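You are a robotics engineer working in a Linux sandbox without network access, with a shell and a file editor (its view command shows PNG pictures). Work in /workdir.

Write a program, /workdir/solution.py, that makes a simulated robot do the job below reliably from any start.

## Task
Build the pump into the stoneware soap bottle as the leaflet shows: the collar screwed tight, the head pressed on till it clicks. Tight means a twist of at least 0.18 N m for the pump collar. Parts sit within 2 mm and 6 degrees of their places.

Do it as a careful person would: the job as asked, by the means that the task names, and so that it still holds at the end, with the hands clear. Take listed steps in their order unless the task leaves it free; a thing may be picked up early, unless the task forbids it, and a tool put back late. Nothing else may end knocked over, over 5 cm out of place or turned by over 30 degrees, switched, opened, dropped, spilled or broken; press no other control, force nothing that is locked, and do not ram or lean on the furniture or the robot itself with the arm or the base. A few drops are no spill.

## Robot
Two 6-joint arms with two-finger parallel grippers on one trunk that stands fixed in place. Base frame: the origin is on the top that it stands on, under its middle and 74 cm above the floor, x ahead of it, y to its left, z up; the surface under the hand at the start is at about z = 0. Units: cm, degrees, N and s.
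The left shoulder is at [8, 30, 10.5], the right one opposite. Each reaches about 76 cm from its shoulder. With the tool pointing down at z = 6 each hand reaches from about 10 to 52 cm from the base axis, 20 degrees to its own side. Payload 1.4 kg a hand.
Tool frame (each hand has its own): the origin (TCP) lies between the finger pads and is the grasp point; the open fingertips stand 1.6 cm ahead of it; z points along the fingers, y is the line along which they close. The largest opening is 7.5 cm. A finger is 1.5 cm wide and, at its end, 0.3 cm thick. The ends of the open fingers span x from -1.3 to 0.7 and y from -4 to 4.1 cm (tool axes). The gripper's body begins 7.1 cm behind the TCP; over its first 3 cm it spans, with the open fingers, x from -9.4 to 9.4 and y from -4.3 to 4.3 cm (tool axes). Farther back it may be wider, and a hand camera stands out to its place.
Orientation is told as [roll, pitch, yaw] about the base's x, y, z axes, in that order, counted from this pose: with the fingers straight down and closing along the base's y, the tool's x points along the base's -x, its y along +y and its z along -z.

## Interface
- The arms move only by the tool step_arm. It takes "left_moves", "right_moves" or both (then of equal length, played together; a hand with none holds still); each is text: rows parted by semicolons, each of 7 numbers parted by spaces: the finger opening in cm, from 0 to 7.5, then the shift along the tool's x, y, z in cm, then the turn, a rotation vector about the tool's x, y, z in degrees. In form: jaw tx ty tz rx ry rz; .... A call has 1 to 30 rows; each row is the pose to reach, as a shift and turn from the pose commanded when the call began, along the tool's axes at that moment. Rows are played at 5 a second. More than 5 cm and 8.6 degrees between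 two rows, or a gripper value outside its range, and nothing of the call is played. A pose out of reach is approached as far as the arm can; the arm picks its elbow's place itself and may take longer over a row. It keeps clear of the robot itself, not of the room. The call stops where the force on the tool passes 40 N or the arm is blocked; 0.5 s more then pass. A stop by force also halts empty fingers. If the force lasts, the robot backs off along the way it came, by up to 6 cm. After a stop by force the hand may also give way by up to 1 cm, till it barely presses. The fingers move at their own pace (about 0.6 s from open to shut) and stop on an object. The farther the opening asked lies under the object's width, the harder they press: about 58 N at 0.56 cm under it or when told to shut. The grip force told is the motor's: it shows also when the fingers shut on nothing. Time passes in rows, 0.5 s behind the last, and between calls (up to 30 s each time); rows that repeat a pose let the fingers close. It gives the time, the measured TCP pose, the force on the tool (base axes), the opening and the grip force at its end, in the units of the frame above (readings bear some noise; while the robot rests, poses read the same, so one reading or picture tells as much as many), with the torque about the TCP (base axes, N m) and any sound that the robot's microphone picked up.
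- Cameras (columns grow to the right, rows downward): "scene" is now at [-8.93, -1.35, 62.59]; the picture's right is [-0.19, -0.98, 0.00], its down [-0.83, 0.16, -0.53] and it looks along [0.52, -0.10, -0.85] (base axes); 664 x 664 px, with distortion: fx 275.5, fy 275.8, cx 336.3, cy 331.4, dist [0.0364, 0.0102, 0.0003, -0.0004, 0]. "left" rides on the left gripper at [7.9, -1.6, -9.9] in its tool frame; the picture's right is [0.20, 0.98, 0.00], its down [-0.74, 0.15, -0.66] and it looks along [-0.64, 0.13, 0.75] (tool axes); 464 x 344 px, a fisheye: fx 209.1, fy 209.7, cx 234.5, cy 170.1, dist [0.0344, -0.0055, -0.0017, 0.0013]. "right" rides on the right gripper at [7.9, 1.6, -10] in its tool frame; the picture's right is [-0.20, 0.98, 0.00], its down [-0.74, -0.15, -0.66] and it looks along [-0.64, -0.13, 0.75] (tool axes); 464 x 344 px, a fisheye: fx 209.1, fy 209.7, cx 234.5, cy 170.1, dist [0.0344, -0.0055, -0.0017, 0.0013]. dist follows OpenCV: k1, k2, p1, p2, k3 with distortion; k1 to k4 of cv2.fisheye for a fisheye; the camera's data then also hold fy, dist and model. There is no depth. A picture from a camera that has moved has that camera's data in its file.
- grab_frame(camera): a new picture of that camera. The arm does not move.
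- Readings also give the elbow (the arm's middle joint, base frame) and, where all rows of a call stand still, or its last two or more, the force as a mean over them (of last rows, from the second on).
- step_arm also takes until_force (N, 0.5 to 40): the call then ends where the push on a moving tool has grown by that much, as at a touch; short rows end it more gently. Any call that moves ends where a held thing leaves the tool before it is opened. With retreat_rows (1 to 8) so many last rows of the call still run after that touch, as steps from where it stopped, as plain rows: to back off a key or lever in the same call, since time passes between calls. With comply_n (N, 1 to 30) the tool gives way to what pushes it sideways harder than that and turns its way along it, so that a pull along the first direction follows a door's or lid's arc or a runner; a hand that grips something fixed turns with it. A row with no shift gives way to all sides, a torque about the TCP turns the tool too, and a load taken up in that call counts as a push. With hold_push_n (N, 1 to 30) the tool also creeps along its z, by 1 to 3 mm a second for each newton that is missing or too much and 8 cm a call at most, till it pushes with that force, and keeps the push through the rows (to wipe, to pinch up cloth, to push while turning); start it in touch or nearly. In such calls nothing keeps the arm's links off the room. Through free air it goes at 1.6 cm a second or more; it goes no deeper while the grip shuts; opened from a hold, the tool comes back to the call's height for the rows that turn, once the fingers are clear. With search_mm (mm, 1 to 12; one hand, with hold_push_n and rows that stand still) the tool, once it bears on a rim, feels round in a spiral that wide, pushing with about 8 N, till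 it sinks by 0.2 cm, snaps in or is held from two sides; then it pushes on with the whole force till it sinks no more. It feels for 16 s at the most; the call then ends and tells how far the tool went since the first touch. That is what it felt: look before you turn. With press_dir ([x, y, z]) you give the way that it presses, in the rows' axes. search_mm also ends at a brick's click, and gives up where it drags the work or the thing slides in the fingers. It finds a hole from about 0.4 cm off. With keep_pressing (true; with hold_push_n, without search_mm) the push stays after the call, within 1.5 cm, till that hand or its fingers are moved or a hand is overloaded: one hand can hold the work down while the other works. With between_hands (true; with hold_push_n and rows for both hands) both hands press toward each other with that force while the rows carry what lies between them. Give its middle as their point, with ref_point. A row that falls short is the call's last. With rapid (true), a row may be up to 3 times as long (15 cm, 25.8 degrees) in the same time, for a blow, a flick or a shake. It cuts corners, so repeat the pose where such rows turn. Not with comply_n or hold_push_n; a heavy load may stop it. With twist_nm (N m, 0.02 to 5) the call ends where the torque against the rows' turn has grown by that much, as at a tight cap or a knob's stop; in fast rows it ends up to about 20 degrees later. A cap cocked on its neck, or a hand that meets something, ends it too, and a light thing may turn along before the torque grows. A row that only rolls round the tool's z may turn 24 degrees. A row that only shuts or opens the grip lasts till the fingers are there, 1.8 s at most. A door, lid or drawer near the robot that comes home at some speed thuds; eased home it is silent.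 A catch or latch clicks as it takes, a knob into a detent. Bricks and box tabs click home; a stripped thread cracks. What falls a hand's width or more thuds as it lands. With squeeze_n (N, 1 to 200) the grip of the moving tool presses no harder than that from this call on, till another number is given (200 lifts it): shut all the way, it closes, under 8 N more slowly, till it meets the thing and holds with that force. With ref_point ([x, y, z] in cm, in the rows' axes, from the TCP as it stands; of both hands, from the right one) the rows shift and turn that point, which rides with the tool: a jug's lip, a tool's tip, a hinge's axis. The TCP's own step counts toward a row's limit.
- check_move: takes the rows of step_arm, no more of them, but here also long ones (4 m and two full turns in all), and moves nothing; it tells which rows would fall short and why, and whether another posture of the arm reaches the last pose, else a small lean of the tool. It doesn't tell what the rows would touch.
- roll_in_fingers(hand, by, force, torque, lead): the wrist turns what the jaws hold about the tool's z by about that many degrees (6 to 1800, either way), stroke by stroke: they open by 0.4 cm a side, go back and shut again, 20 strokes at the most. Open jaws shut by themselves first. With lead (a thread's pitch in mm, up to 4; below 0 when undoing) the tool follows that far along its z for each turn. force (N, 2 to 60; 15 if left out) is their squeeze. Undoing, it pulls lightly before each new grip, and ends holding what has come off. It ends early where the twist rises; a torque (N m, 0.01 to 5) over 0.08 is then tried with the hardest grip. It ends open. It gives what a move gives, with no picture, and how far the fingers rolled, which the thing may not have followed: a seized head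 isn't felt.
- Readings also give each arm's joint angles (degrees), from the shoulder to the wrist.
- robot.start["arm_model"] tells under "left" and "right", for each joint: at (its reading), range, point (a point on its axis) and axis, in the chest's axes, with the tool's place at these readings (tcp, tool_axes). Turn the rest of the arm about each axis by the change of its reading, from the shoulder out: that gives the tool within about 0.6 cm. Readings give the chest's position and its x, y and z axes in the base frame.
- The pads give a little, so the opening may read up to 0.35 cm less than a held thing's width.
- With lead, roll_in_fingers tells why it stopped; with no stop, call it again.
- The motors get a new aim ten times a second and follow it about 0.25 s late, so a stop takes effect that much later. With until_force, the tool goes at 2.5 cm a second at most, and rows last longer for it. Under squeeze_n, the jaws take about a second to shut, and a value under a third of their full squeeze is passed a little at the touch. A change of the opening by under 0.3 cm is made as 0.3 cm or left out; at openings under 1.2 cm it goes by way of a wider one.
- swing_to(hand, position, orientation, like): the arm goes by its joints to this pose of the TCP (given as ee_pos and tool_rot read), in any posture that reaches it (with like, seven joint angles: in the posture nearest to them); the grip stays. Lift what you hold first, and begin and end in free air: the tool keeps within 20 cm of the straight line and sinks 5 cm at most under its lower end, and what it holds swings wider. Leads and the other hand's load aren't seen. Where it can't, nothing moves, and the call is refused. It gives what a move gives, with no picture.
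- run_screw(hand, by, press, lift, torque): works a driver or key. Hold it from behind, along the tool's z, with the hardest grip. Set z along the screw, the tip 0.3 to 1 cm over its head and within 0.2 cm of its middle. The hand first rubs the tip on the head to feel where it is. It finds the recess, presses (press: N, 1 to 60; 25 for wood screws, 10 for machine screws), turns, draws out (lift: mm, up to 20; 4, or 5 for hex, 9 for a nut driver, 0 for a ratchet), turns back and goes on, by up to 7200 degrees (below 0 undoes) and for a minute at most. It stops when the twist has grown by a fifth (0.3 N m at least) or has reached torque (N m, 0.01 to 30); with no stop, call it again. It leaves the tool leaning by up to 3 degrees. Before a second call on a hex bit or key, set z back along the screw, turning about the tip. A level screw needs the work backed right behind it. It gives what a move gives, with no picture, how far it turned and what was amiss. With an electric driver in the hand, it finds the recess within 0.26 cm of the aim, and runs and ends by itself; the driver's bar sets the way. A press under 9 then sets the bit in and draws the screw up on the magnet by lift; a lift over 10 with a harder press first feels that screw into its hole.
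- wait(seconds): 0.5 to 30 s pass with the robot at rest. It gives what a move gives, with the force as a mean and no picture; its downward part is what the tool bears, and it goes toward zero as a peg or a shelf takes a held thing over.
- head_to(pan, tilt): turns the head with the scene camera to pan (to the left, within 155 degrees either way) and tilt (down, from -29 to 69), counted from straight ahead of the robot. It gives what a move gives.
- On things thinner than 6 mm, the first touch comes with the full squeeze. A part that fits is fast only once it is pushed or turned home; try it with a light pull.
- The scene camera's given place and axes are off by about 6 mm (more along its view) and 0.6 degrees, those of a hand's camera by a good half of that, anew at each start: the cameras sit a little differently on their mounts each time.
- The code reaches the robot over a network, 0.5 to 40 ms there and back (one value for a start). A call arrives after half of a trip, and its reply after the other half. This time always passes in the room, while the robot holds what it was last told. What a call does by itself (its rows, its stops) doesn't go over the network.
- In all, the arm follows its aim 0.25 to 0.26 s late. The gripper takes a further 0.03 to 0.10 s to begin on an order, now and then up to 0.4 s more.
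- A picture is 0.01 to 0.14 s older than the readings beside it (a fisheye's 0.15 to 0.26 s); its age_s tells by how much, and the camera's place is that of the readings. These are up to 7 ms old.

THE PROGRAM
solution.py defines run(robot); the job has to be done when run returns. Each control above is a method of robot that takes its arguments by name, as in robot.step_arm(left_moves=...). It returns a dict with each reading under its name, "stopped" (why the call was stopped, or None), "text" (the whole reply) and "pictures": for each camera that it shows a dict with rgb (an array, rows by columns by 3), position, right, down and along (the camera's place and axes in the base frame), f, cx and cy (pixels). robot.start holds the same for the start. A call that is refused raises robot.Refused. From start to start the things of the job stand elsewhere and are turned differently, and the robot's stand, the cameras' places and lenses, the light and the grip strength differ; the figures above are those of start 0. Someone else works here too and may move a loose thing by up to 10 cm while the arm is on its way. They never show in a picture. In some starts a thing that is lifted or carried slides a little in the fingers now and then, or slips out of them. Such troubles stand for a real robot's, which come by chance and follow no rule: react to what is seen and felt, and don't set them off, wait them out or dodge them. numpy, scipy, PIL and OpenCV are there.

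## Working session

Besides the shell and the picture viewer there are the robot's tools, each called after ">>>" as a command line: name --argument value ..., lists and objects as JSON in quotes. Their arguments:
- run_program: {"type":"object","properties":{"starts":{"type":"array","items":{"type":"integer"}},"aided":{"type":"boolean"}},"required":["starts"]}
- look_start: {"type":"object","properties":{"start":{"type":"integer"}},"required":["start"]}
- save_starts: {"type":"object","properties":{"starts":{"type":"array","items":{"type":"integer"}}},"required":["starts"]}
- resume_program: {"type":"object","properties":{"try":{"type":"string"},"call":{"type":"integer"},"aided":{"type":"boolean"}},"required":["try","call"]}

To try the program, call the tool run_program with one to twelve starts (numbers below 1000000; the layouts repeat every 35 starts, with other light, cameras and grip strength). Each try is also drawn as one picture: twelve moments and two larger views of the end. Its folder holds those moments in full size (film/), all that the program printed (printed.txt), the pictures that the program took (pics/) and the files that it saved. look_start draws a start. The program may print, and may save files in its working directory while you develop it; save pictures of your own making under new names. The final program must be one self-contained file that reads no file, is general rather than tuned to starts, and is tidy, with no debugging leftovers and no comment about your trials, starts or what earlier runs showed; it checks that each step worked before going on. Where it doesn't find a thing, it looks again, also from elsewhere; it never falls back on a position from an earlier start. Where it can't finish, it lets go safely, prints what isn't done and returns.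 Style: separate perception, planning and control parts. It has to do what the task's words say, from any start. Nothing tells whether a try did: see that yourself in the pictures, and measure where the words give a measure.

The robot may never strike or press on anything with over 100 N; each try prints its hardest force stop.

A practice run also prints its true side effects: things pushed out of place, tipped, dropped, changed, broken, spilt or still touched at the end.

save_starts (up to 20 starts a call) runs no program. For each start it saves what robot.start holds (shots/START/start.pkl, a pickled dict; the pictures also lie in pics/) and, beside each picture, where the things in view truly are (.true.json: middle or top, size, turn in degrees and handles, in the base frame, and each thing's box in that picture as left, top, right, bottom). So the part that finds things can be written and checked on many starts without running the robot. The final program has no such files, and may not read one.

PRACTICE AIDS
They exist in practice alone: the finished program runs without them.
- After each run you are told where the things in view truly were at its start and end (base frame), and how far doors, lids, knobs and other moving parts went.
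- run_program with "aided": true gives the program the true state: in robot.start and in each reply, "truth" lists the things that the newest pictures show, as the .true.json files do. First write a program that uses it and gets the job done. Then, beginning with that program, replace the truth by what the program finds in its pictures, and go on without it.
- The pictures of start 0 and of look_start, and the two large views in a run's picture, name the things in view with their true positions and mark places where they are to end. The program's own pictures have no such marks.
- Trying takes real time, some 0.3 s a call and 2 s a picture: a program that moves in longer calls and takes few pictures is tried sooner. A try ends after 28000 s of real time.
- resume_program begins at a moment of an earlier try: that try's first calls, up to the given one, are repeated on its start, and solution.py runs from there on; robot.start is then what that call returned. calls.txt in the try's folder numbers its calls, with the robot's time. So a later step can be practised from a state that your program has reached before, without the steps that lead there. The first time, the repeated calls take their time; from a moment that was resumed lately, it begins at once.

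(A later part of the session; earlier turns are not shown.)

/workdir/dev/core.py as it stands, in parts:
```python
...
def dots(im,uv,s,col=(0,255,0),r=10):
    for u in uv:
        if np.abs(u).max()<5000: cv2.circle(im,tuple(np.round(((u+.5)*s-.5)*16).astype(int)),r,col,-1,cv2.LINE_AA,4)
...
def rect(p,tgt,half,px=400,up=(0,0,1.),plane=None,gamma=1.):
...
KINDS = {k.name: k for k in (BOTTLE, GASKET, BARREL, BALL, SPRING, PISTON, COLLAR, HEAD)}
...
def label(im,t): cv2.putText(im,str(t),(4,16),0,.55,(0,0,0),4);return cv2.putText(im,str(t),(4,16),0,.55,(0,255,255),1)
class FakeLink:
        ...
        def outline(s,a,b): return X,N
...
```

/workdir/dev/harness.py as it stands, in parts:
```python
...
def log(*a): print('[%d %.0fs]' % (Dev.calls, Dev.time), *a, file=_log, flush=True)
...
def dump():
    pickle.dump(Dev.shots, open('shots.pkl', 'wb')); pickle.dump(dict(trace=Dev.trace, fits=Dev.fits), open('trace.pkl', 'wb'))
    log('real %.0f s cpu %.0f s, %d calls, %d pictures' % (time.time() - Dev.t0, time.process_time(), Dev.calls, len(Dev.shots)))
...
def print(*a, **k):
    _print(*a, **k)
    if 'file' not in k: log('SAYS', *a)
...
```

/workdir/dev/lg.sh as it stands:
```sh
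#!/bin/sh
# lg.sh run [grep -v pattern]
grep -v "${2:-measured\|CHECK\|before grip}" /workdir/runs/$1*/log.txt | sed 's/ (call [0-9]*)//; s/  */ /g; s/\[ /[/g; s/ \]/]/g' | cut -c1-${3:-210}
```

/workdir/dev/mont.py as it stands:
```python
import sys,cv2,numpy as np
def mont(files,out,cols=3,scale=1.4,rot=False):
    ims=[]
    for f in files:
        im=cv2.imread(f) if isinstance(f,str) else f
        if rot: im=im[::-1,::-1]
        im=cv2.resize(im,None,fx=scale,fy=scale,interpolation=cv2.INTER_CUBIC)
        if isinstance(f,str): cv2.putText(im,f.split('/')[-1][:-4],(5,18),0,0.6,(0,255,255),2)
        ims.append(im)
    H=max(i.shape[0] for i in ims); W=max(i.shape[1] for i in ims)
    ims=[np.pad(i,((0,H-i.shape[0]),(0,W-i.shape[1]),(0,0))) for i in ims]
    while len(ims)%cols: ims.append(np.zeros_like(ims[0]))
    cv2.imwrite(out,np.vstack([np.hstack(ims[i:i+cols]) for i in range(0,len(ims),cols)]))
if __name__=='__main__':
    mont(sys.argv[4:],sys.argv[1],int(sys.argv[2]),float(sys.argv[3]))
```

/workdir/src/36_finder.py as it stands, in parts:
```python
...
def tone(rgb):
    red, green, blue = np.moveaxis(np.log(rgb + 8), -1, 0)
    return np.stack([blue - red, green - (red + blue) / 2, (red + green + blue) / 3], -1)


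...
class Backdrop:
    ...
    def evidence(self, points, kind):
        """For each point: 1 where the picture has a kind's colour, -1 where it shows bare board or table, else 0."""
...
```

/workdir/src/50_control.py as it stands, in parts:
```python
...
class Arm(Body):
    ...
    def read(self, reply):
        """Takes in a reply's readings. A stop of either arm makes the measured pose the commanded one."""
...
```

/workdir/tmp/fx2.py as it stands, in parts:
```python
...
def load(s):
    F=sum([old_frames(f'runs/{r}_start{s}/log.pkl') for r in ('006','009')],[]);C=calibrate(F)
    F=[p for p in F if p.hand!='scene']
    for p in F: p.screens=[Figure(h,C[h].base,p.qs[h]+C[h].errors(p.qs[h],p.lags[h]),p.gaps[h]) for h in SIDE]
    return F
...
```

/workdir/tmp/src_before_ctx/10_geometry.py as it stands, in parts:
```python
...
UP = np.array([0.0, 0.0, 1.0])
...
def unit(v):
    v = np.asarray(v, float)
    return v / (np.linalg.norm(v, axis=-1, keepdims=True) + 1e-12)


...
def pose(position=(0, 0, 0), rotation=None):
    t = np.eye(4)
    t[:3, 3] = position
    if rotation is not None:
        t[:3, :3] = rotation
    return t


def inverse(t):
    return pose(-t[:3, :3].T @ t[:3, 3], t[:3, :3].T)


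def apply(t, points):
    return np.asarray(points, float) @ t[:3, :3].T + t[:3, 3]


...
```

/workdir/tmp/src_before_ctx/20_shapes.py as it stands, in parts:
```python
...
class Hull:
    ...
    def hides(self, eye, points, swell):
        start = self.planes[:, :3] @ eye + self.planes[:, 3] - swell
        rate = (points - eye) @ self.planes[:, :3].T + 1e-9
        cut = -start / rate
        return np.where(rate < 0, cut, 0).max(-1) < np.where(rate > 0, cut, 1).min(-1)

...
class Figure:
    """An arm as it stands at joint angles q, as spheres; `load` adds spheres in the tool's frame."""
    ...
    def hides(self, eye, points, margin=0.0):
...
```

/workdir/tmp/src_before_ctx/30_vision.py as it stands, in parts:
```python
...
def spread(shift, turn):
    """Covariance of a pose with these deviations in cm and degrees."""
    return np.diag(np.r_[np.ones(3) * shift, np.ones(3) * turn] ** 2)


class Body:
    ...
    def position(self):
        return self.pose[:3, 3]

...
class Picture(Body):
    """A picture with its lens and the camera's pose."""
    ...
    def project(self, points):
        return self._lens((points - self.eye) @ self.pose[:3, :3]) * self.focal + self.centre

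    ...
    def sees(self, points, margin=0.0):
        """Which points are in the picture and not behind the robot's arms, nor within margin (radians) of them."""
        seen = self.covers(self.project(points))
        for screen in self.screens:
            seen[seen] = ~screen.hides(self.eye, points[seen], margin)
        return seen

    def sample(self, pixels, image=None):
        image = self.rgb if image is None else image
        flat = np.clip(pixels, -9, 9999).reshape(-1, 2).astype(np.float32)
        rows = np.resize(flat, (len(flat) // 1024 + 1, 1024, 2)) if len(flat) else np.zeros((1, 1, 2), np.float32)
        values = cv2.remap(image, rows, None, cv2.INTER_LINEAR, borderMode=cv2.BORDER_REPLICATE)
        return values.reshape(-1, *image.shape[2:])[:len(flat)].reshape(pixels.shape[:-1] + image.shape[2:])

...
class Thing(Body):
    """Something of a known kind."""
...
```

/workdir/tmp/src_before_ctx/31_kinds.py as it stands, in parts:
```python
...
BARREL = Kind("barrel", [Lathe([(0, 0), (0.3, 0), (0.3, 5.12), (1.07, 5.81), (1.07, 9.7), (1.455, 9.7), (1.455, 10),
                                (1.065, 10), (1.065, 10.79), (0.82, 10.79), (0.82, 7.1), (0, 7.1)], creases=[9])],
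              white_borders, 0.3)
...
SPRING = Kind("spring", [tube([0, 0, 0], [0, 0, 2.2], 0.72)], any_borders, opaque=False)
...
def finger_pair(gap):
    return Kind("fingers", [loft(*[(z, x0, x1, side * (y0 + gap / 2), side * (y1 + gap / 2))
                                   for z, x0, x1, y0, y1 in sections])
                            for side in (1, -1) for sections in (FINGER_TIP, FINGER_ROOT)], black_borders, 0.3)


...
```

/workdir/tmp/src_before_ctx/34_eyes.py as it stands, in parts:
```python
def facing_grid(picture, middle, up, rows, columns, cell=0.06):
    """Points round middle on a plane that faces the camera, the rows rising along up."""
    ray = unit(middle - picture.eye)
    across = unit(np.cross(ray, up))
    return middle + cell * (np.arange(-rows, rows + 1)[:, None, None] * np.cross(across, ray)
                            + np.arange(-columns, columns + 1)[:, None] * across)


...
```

View /workdir/tmp/o.png

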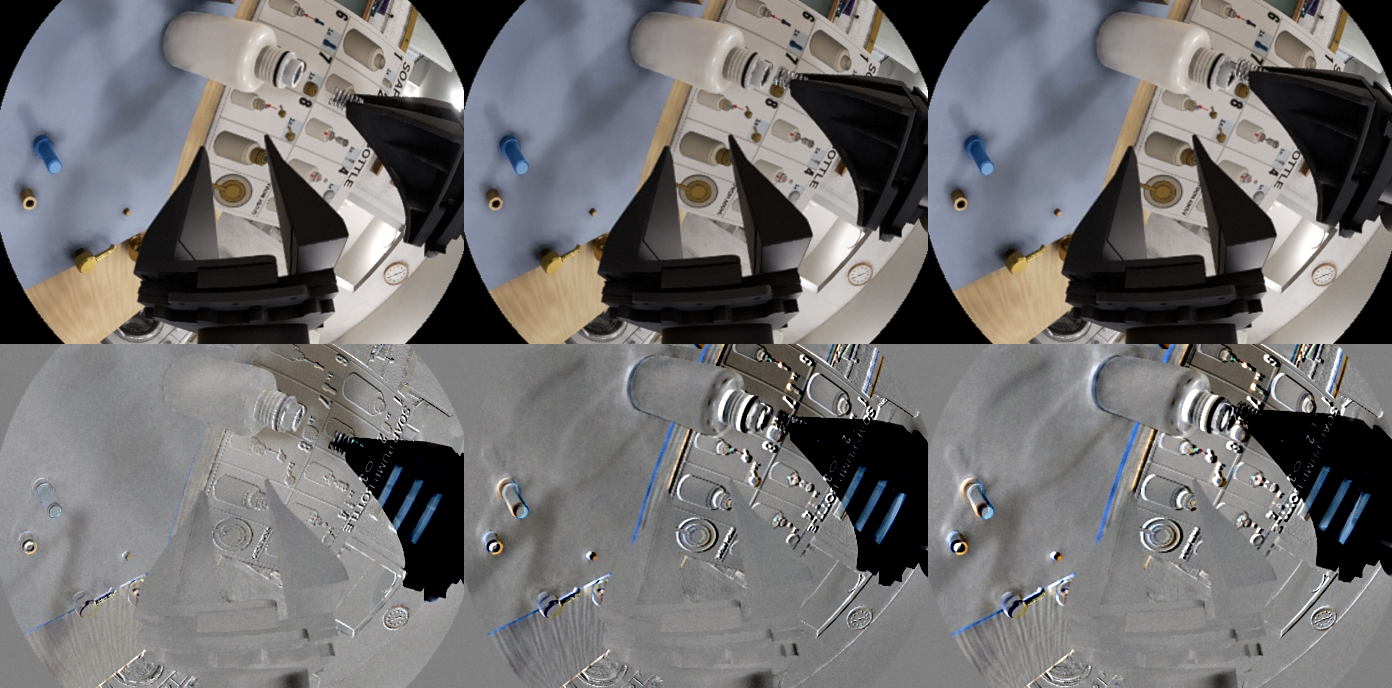

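```bash
cd /workdir; cat > tmp/s9.py <<'E'
import sys; sys.path.insert(0,'/workdir/dev')
from core import *
C=[c for c in pickle.load(open('tmp/held_spring.pkl','rb')) if c['run']!='021_start22']
def setup(c):
    ps=[]
    for raw,at,cam,arms in c['pics']:
        p=Picture(raw);p.pose=at;p.cov=spread(0.001,0.001);p.camera=cam;p.arms=arms;ps.append(p)
    own=ps[1];a=own.arms[own.camera];tool=own.pose@inverse(a['mount'])
    for p in ps: p.screens=[Figure(h,b['base'],b['angles'],b['gap']) for h,b in p.arms.items() if h!=own.camera]
    fingers=Thing(finger_pair(a['gap']),tool)
    return ps,fingers,[Thing(KINDS[n],t) for n,t,_ in c['things'][:-1]]
if __name__=='__main__':
    ims=[];n={}
    for c in C:
        n[c['run']]=n.get(c['run'],0)+1
        if n[c['run']]!=3: continue
        ps,fingers,others=setup(c)
        for p in ps:
            im,to=rect(p,c['centre'],2.0,200);X,N=Thing(SPRING,pose(c['centre']-UP*1.1)).outline(p,[fingers],5)
            if len(X): dots(im,to(X),1,(0,0,255),10)
            ims.append(label(im,'%s %.0f'%(c['run'][1:3]+c['run'][9:],np.linalg.norm(p.eye-c['centre']))))
    ims+=[ims[0]*0]*(-len(ims)%8)
    cv2.imwrite('tmp/o.png',np.vstack([np.hstack(ims[i:i+8]) for i in range(0,len(ims),8)]))
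E
python3 tmp/s9.py
```

```text
(no output)
```

View /workdir/tmp/o.png

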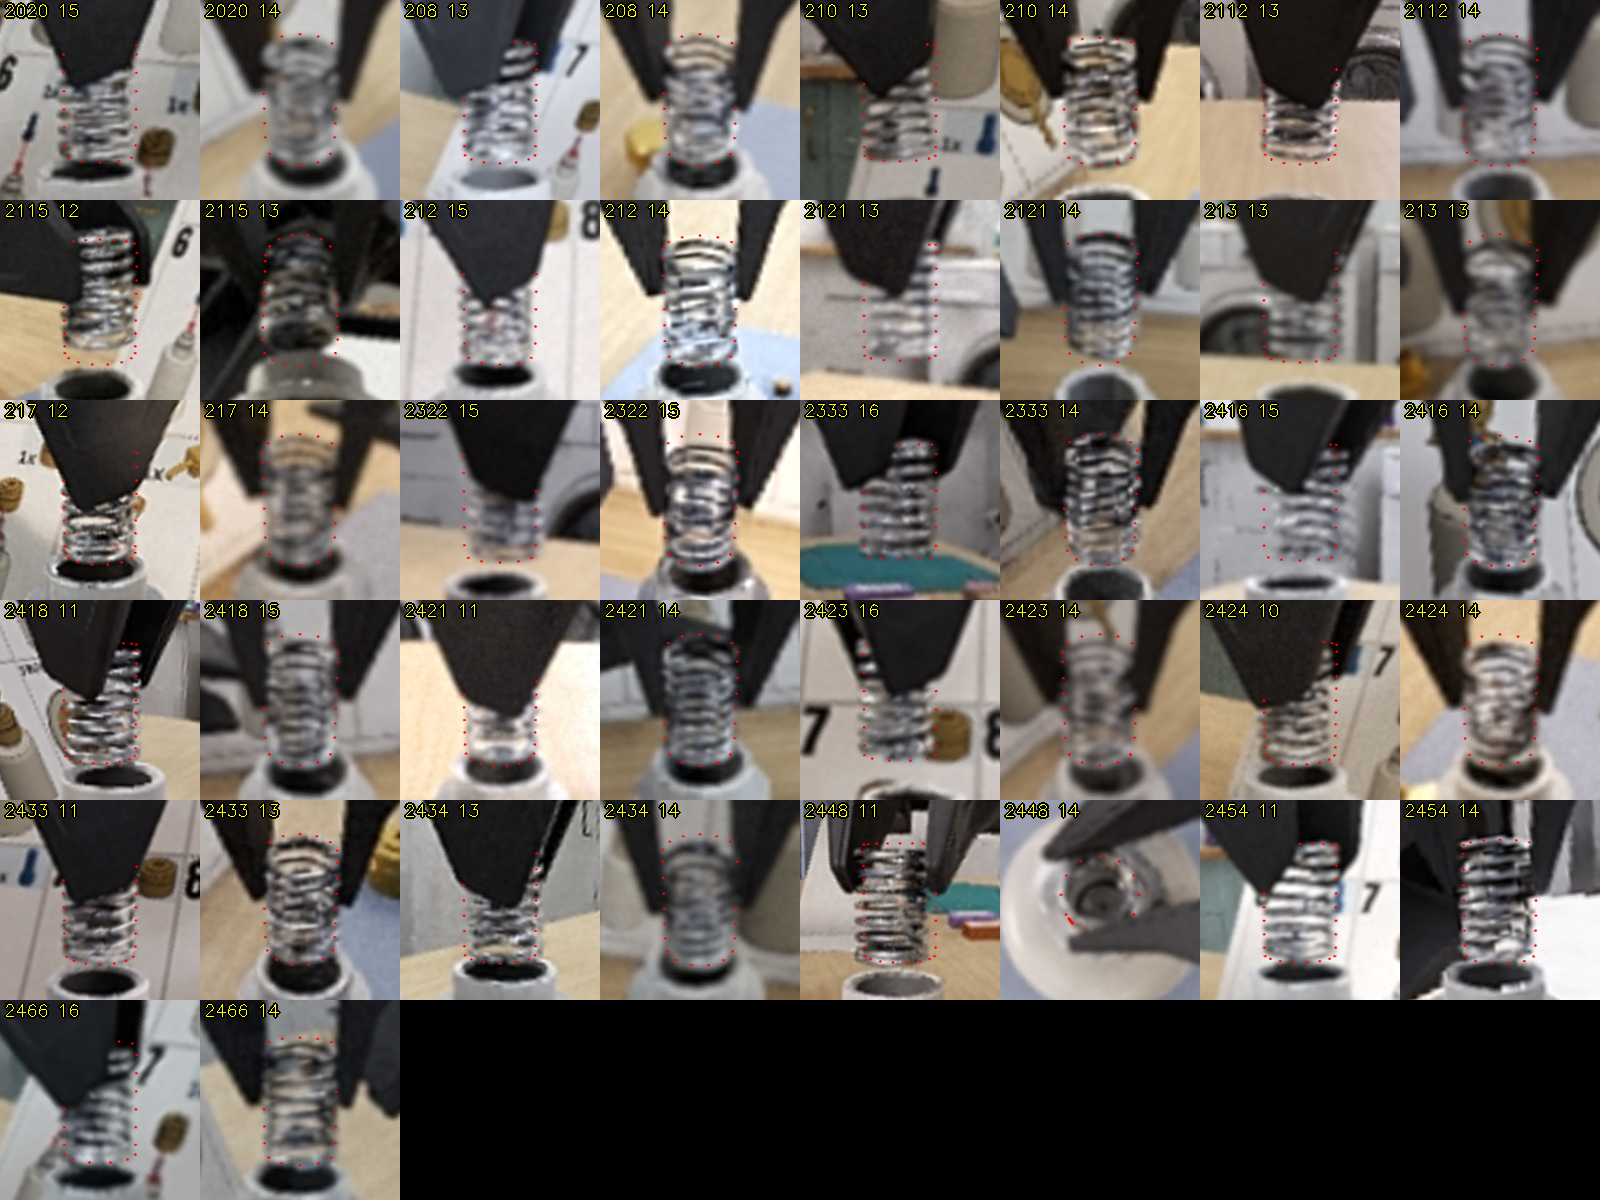

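```bash
cd /workdir; sh dev/lg.sh 024_start48 "CHECKX\|rival\|fill" 260 | sed 's/bottle \[.*//; s/| bottle[^|]*//; s/| barrel[^|]*//; s/turn.*TRUE spring origin/T/; s/yaw.*//; s/lag.*TRUE spring origin/T/; s/pics \[[0-9, ]*\]//' | awk '/CHECKPOINT spring/,/CHECKPOINT piston/' > tmp/l.txt; head -20 tmp/l.txt | cut -c1-120; grep -v "measured\|gate" tmp/l.txt | tail -n +5 | cut -c1-150; for r in 54 24; do sh dev/lg.sh 024_start$r "CHECKX\|fill" 160 | awk '/CHECKPOINT spring/,/WAY spring/'; done
```

```text
[166 282s] CHECKPOINT spring 166
[172 297s] measured #24  | spring 0.51/69 t0.0 err [0.11 0.14 -0.]
[172 297s] WAY spring cost 0.3 left 0 lean 30 open 2.75 cpu 48
[176 304s] measured #25  | spring 0.71/52 t0.1 err [0.08 0.13 0.01]
[178 307s] before grip spring pad off [0.03 -0.07 -0.02] gap 2.81 q [11. 35. 1. 72. -26. -56.] lag [0.13 1.12 0.07 -0.12
[179 310s] gripped spring pad off [0.03 -0.07 -0.02] gap 1.48 q [11. 35. 1. 72. -26. -56.] lag [0.1 1.12 0.01 -0.09 -0.7
[184 319s] measured #26  
[188 322s] measured #27  | spring 0.59/131 t1.6 err [-0. 0.2 0.23]
[191 325s] measured #28  | spring 0.45/133 t0.4 err [-0.04 0.25 -0.02] T2
[191 325s] gate spring off [0.01 -0.06 0.07] T [0.1 -0.2 13.3] tilt 2 
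[194 327s] measured #29  | spring 0.54/133 t0.4 err [-0.09 0.23 -0.25] T2
[194 327s] gate spring off [-0.01 -0.11 -0.04] T [0.1 -0.2 12.5] tilt 2 
[200 334s] measured #30  | spring 0.45/127 t0.6 err [0.07 0.2 -0.08] T2
[200 334s] gate spring off [0.2 -0.09 0.03] T [0.1 -0.1 12.4] tilt 2 
[206 340s] measured #31  | spring 0.51/129 t0.7 err [0.11 0.31 -0.12] T2
[206 340s] gate spring off [0.01 0.11 -0.11] T [-0.1 -0.1 12.3] tilt 2 
[213 348s] measured #32  | spring 0.41/128 t0.4 err [0.08 0.3 -0.15] T2
[213 348s] gate spring off [0.11 -0.05 -0.05] T [0. -0.2 12.4] tilt 2 
[221 358s] measured #33  | spring 0.44/133 t0.6 err [0.04 0.24 -0.15] T2
[221 358s] gate spring off [-0.06 -0.02 -0.05] T [-0.1 -0.1 12.4] tilt 2 
[224 360s] dipped spring [-0.22] T [-0.1 -0.2 11.8] tilt 3 
[260 397s] dipped spring [0.21] T [0. -0.1 11.7] tilt 6 
[304 444s] dipped spring [0.17] T [-0.1 -0.4 11.8] tilt 7 
[316 453s] dipped spring [0.14] T [0. -0.3 11.8] tilt 6 
[329 464s] dipped spring [0.17] T [-0.1 -0.1 11.7] tilt 7 
[338 471s] dipped spring [0.18] T [0.1 -0.3 11.8] tilt 6 
[373 507s] dipped spring [-0.73] T [0. 0. 11.1] tilt 4 
[378 514s] inside spring pic 180 [1.69 0.16] TRUE spring origin [0. -0.1 8.3] tilt 0 
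[378 514s] CHECKPOINT piston 378
[172 293s] CHECKPOINT spring 172
[173 293s] found bottle NONE
[177 306s] rival spring score 3.04 fit 0.66 t95 -> t90 support 0.37
[177 306s] rival spring score 3.02 fit 0.65 t32 -> t33 support 0.38
[177 306s] rival spring score 2.65 fit 0.58 t82 -> t90 support 0.24
[177 306s] measured #25 pics [88] | spring 0.37/60 t90.0 err [15.49 -4.38 -1.59]
[181 318s] rival spring score 5.61 fit 0.64 t95 -> t90 support 0.38
[181 318s] rival spring score 4.51 fit 0.58 t12 -> t0 support 0.24
[181 318s] measured #26 pics [88, 90] | spring 0.36/125 t90.0 err [15.45 -4.36 -1.61]
[181 318s] SAYS no hand can get at the spring
[186 334s] found spring fit 0.73 at [38.61 25.69 1.48] t28 err [0.12 0.03 0.15]
[189 338s] rival spring score 2.19 fit 0.80 t12 -> t0 support 0.70
[189 338s] rival spring score 2.19 fit 0.80 t95 -> t90 support 0.45
[189 338s] measured #27 pics [94] | spring 0.68/60 t0.3 err [0.18 0.11 -0.]
[189 338s] WAY spring cost 0.5 left 0 lean 45 open 2.75 cpu 65
[205 330s] CHECKPOINT spring 205
[206 330s] found bottle NONE
[210 343s] rival spring score 0.80 fit 0.60 t97 -> t90 support 0.53
[210 343s] measured #30 pics [103] | spring 0.52/41 t90.0 err [10.62 -0.76 -0.38]
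[213 348s] rival spring score 1.68 fit 0.54 t91 -> t90 support 0.38
[213 348s] rival spring score 1.42 fit 0.48 t19 -> t0 support 0.32
[213 348s] rival spring score 1.34 fit 0.46 t91 -> t90 support 0.29
[213 348s] measured #31 pics [103, 105] | spring 0.40/69 t90.0 err [10.97 -1.02 -0.38]
[213 348s] SAYS no hand can get at the spring
[218 365s] found spring fit 0.83 at [28.97 13.29 1.26] t9 err [-0.4 0.23 0.04]
[221 370s] rival spring score 2.44 fit 0.81 t16 -> t0 support 0.79
[221 370s] rival spring score 2.27 fit 0.75 t86 -> t90 support 0.46
[221 370s] rival spring score 2.15 fit 0.72 t88 -> t90 support 0.39
[221 370s] measured #32 pics [109] | spring 0.77/68 t0.1 err [-0.14 0.11 -0.]
[221 370s] WAY spring cost 0.3 left 0 lean 23 open 2.75 cpu 73
```

```bash
cd /workdir; cat > tmp/s10.py <<'E'
exec(open('tmp/s9.py').read().split("if __name__")[0])
CELL=.06;N=36
def G(a,s,sy=None): return cv2.GaussianBlur(a,(0,0),s,sigmaY=s if sy is None else sy)
def grid(picture,spring,screens):
    middle=apply(spring.pose,SPRING.middle);points=facing_grid(picture,middle,spring.axis+1e-3,N,N);ray=unit(middle-picture.eye)
    T=tone(picture.sample(picture.project(points))+12).astype(np.float32)
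    seen=picture.sees(points);fingers,barrel=screens
    return points,ray,T,seen
def silhouette(points,eye,centres,axes,r=.72,h=1.1,w=.05):
    ray=unit(centres[0]-eye);rays=unit(points-eye).reshape(-1,3).astype(np.float32)
    to=centres-eye;dist=np.linalg.norm(to,axis=1,keepdims=True);d=to/dist
    ac=np.cross(d,axes);sine=np.linalg.norm(ac,axis=1,keepdims=True);ac=ac/sine;up=np.cross(ac,d)
    u=(ac*dist).astype(np.float32)@rays.T;v=(up*dist).astype(np.float32)@rays.T
    cos=np.sqrt(1-sine**2).astype(np.float32)
    return np.clip(.5+np.minimum(r-np.abs(u),(h*sine).astype(np.float32)+cos*np.sqrt(np.maximum(r*r-u*u,0))-np.abs(v))/(2*w),0,1)
def cases(low=12.2,maxtilt=5,per=8):
    n={}
    for c in C:
        ps,fingers,others=setup(c)
        if c['tilt']>maxtilt or c['centre'][2]-1.1-others[0].position[2]<low: continue
        n[c['run']]=n.get(c['run'],0)+1
        if n[c['run']]>per: continue
        yield c,ps,fingers,[o for o in others if o.kind is BARREL][0]
if __name__=='__main__':
    D=[]
    for c,ps,fingers,barrel in cases():
        t=Thing(SPRING,pose(c['centre']-UP*1.1));views=[]
        for p in ps:
            points,ray,T,seen=grid(p,t,(fingers,barrel))
            m=lambda s,far,sw:s.hides(p.eye,points+far*ray,sw)
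            views.append(dict(points=points,eye=p.eye,T=T,seen=seen,fin=m(fingers,3,.02),finfront=m(fingers,0,.02),bar=m(barrel,3,.02),barfront=m(barrel,0,.02),px=np.linalg.norm(p.eye-c['centre'])/p.focal[0]))
        D.append(dict(run=c['run'],k=c['k'],centre=c['centre'],R=fingers.pose[:3,:3],views=views,h=c['centre'][2]-1.1-barrel.position[2]+1,old=apply(c['things'][-1][1],SPRING.middle)-c['centre'],barrel=apply(barrel.pose,UP*10.79)-c['things'][0][1][:3,3]))
    pickle.dump(D,open('tmp/springviews.pkl','wb'));print(len(D))
    for r in sorted({d['run'] for d in D}):
        E=np.array([[d['old']@unit(np.cross(d['R'][:,1],UP)),d['old']@d['R'][:,1],d['old'][2]] for d in D if d['run']==r]);print(r,len(E),E.mean(0),E.std(0))
E
python3 tmp/s10.py
```

```text
92
020_start20 3 [-0.09 -0.06  0.09] [0.05 0.02 0.05]
020_start8 3 [-0.07 -0.05 -0.02] [0.04 0.01 0.03]
021_start0 2 [ 0.03 -0.1   0.27] [0.11 0.   0.03]
021_start12 3 [0.12 0.02 0.37] [0.05 0.03 0.07]
021_start15 4 [-0.11  0.02  0.04] [0.02 0.03 0.15]
021_start2 4 [-0.09 -0.04  0.03] [0.05 0.02 0.04]
021_start21 7 [ 0.13 -0.04 -0.09] [0.12 0.03 0.07]
021_start3 4 [-0.07 -0.   -0.2 ] [0.03 0.03 0.17]
021_start7 4 [-0.03  0.05  0.01] [0.05 0.03 0.05]
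023_start22 5 [ 0.06  0.04 -0.13] [0.06 0.04 0.12]
023_start33 4 [-0.03 -0.04  0.02] [0.1  0.04 0.13]
024_start16 6 [ 0.11 -0.05 -0.07] [0.12 0.06 0.08]
024_start18 2 [-0.33  0.05  0.13] [0.02 0.   0.06]
024_start21 8 [ 0.14  0.03 -0.08] [0.08 0.05 0.08]
024_start23 7 [ 0.36  0.08 -0.2 ] [0.22 0.04 0.09]
024_start24 3 [-0.07 -0.06 -0.04] [0.06 0.04 0.05]
024_start33 5 [ 0.02 -0.04 -0.04] [0.04 0.02 0.04]
024_start34 2 [-0.    0.01  0.  ] [0.06 0.03 0.  ]
024_start48 8 [ 0.17  0.08 -0.07] [0.11 0.07 0.14]
024_start54 2 [0.01 0.01 0.02] [0.03 0.06 0.01]
024_start66 6 [-0.02 -0.01 -0.04] [0.06 0.02 0.09]
```

```bash
cd /workdir; cat > tmp/s11.py <<'E'
import sys; sys.path.insert(0,'/workdir/dev')
from core import *
exec('def G'+open('tmp/s10.py').read().split('def G')[1].split('def cases')[0]);N=36
D=pickle.load(open('tmp/springviews.pkl','rb'))
def hyps(d,off):
    x=unit(np.cross(d['R'][:,1],UP));dx,dz=[a.ravel() for a in np.meshgrid(np.arange(-.8,.81,.04),np.arange(-.8,.81,.06))]
    return x,dx,dz,d['centre']+(dx+off[0])[:,None]*x+(dz+off[1])[:,None]*UP
def run(evidence,m,verbose=False,sel=None):
    rnd=np.random.default_rng(0);E=[]
    for d in D:
        if sel and not sel(d): continue
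        off=rnd.normal(size=2)*m.get('noise',.2);x,dx,dz,cs=hyps(d,off);score=0
        for i,v in enumerate(d['views']):
            if 'S' not in v: v['S']=silhouette(v['points'][::2,::2],v['eye'],cs,np.tile(UP,(len(cs),1))).astype(np.float16);v['core']=silhouette(v['points'],v['eye'],cs[[len(cs)//2]]*0+d['centre']+off[0]*x+off[1]*UP,UP[None],.6,.95)[0].reshape(2*N+1,-1)>.5;v['off']=off
            e=evidence(v,m,d)
            score=score+(v['S'].astype(np.float32)@cv2.blur(e.astype(np.float32),(3,3))[::2,::2].ravel())*.12**2*(m.get('own',1) if i else 1)
        off=v['off'];x,dx,dz,cs=hyps(d,off)
        score=score-m.get('pw',.15)*(dx**2+dz**2);b=score.argmax();E.append((dx[b]+off[0],dz[b]+off[1]));d['err']=E[-1]
    E=np.array(E);print(m,'mean',E.mean(0),'sd',E.std(0),'p95',np.percentile(abs(E),95,axis=0),'max',abs(E).max(0))
    if verbose:
        for r in sorted({d['run'] for d in D}):
            e=np.array([d['err'] for d in D if d['run']==r and 'err' in d]);print('  ',r,e.mean(0),e.std(0))
def grow(a,n): return cv2.dilate(a.astype(np.uint8),np.ones((n,n)))>0
def ev1(v,m,d):
    L=v['T'][...,2];ok=v['seen']&~grow(v['fin']|v['bar'],m.get('g',5))
    s=G(np.abs(G(L,m.get('sx',1.2),m.get('a',.6))-G(L,m.get('sx',1.2),m.get('b',1.2))),m.get('s',1))
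    if m.get('open'): s=cv2.morphologyEx(s,cv2.MORPH_OPEN,np.ones(m['open']))
    core=s[ok&v['core']]
    if len(core)<20: return 0*L
    return np.clip(np.log(s/np.median(core)+1e-3)+m.get('tau',1),-m.get('c',.7),m.get('c',.7))*ok
if __name__=='__main__':
    for m in ({},dict(tau=.7),dict(tau=.5),dict(tau=.7,c=.4),dict(tau=.7,open=(7,3)),dict(tau=.7,open=(9,5)),dict(tau=.7,open=(11,7)),dict(tau=.7,own=0),dict(tau=.7,own=.5),dict(tau=.7,g=3),dict(tau=.7,sx=.7),dict(tau=.7,sx=2)): run(ev1,m)
E
python3 tmp/s11.py
```

```text
{} mean [-0.02 -0.01] sd [0.15 0.16] p95 [0.25 0.32] max [0.82 0.68]
{'tau': 0.7} mean [-0.04  0.04] sd [0.15 0.18] p95 [0.23 0.35] max [0.82 0.68]
{'tau': 0.5} mean [-0.04  0.05] sd [0.12 0.17] p95 [0.2  0.32] max [0.41 0.5 ]
{'tau': 0.7, 'c': 0.4} mean [-0.03  0.04] sd [0.1  0.15] p95 [0.2  0.29] max [0.37 0.4 ]
{'tau': 0.7, 'open': (7, 3)} mean [-0.05  0.04] sd [0.19 0.19] p95 [0.23 0.35] max [1.21 0.62]
{'tau': 0.7, 'open': (9, 5)} mean [-0.05  0.04] sd [0.17 0.18] p95 [0.23 0.31] max [1.21 0.41]
{'tau': 0.7, 'open': (11, 7)} mean [-0.04  0.04] sd [0.11 0.18] p95 [0.23 0.32] max [0.37 0.41]
{'tau': 0.7, 'own': 0} mean [-0.09 -0.12] sd [0.21 0.27] p95 [0.44 0.58] max [1.25 0.85]
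{'tau': 0.7, 'own': 0.5} mean [-0.06 -0.02] sd [0.19 0.22] p95 [0.24 0.44] max [1.25 0.62]
{'tau': 0.7, 'g': 3} mean [-0.04  0.05] sd [0.13 0.18] p95 [0.21 0.34] max [0.82 0.68]
{'tau': 0.7, 'sx': 0.7} mean [-0.05  0.03] sd [0.14 0.17] p95 [0.22 0.32] max [0.82 0.62]
{'tau': 0.7, 'sx': 2} mean [-0.04  0.04] sd [0.2  0.19] p95 [0.36 0.35] max [1.21 0.68]
```

```bash
cd /workdir; ls; wc -l src/*; ls runs | tail -15; nproc
```

```text
__pycache__
dev
pics
runs
shots
solution.py
src
start0
tmp
   178 src/10_geometry.py
   195 src/20_shapes.py
   253 src/30_vision.py
    93 src/31_kinds.py
   107 src/32_calibration.py
   196 src/34_eyes.py
   449 src/36_finder.py
   175 src/40_planning.py
    36 src/42_survey.py
   283 src/44_grasps.py
   274 src/50_control.py
   497 src/60_work.py
   199 src/70_job.py
  2935 total
021_start33
021_start7
022_start19
023_start22
023_start33
024_start16
024_start18
024_start21
024_start23
024_start24
024_start33
024_start34
024_start48
024_start54
024_start66
2
```

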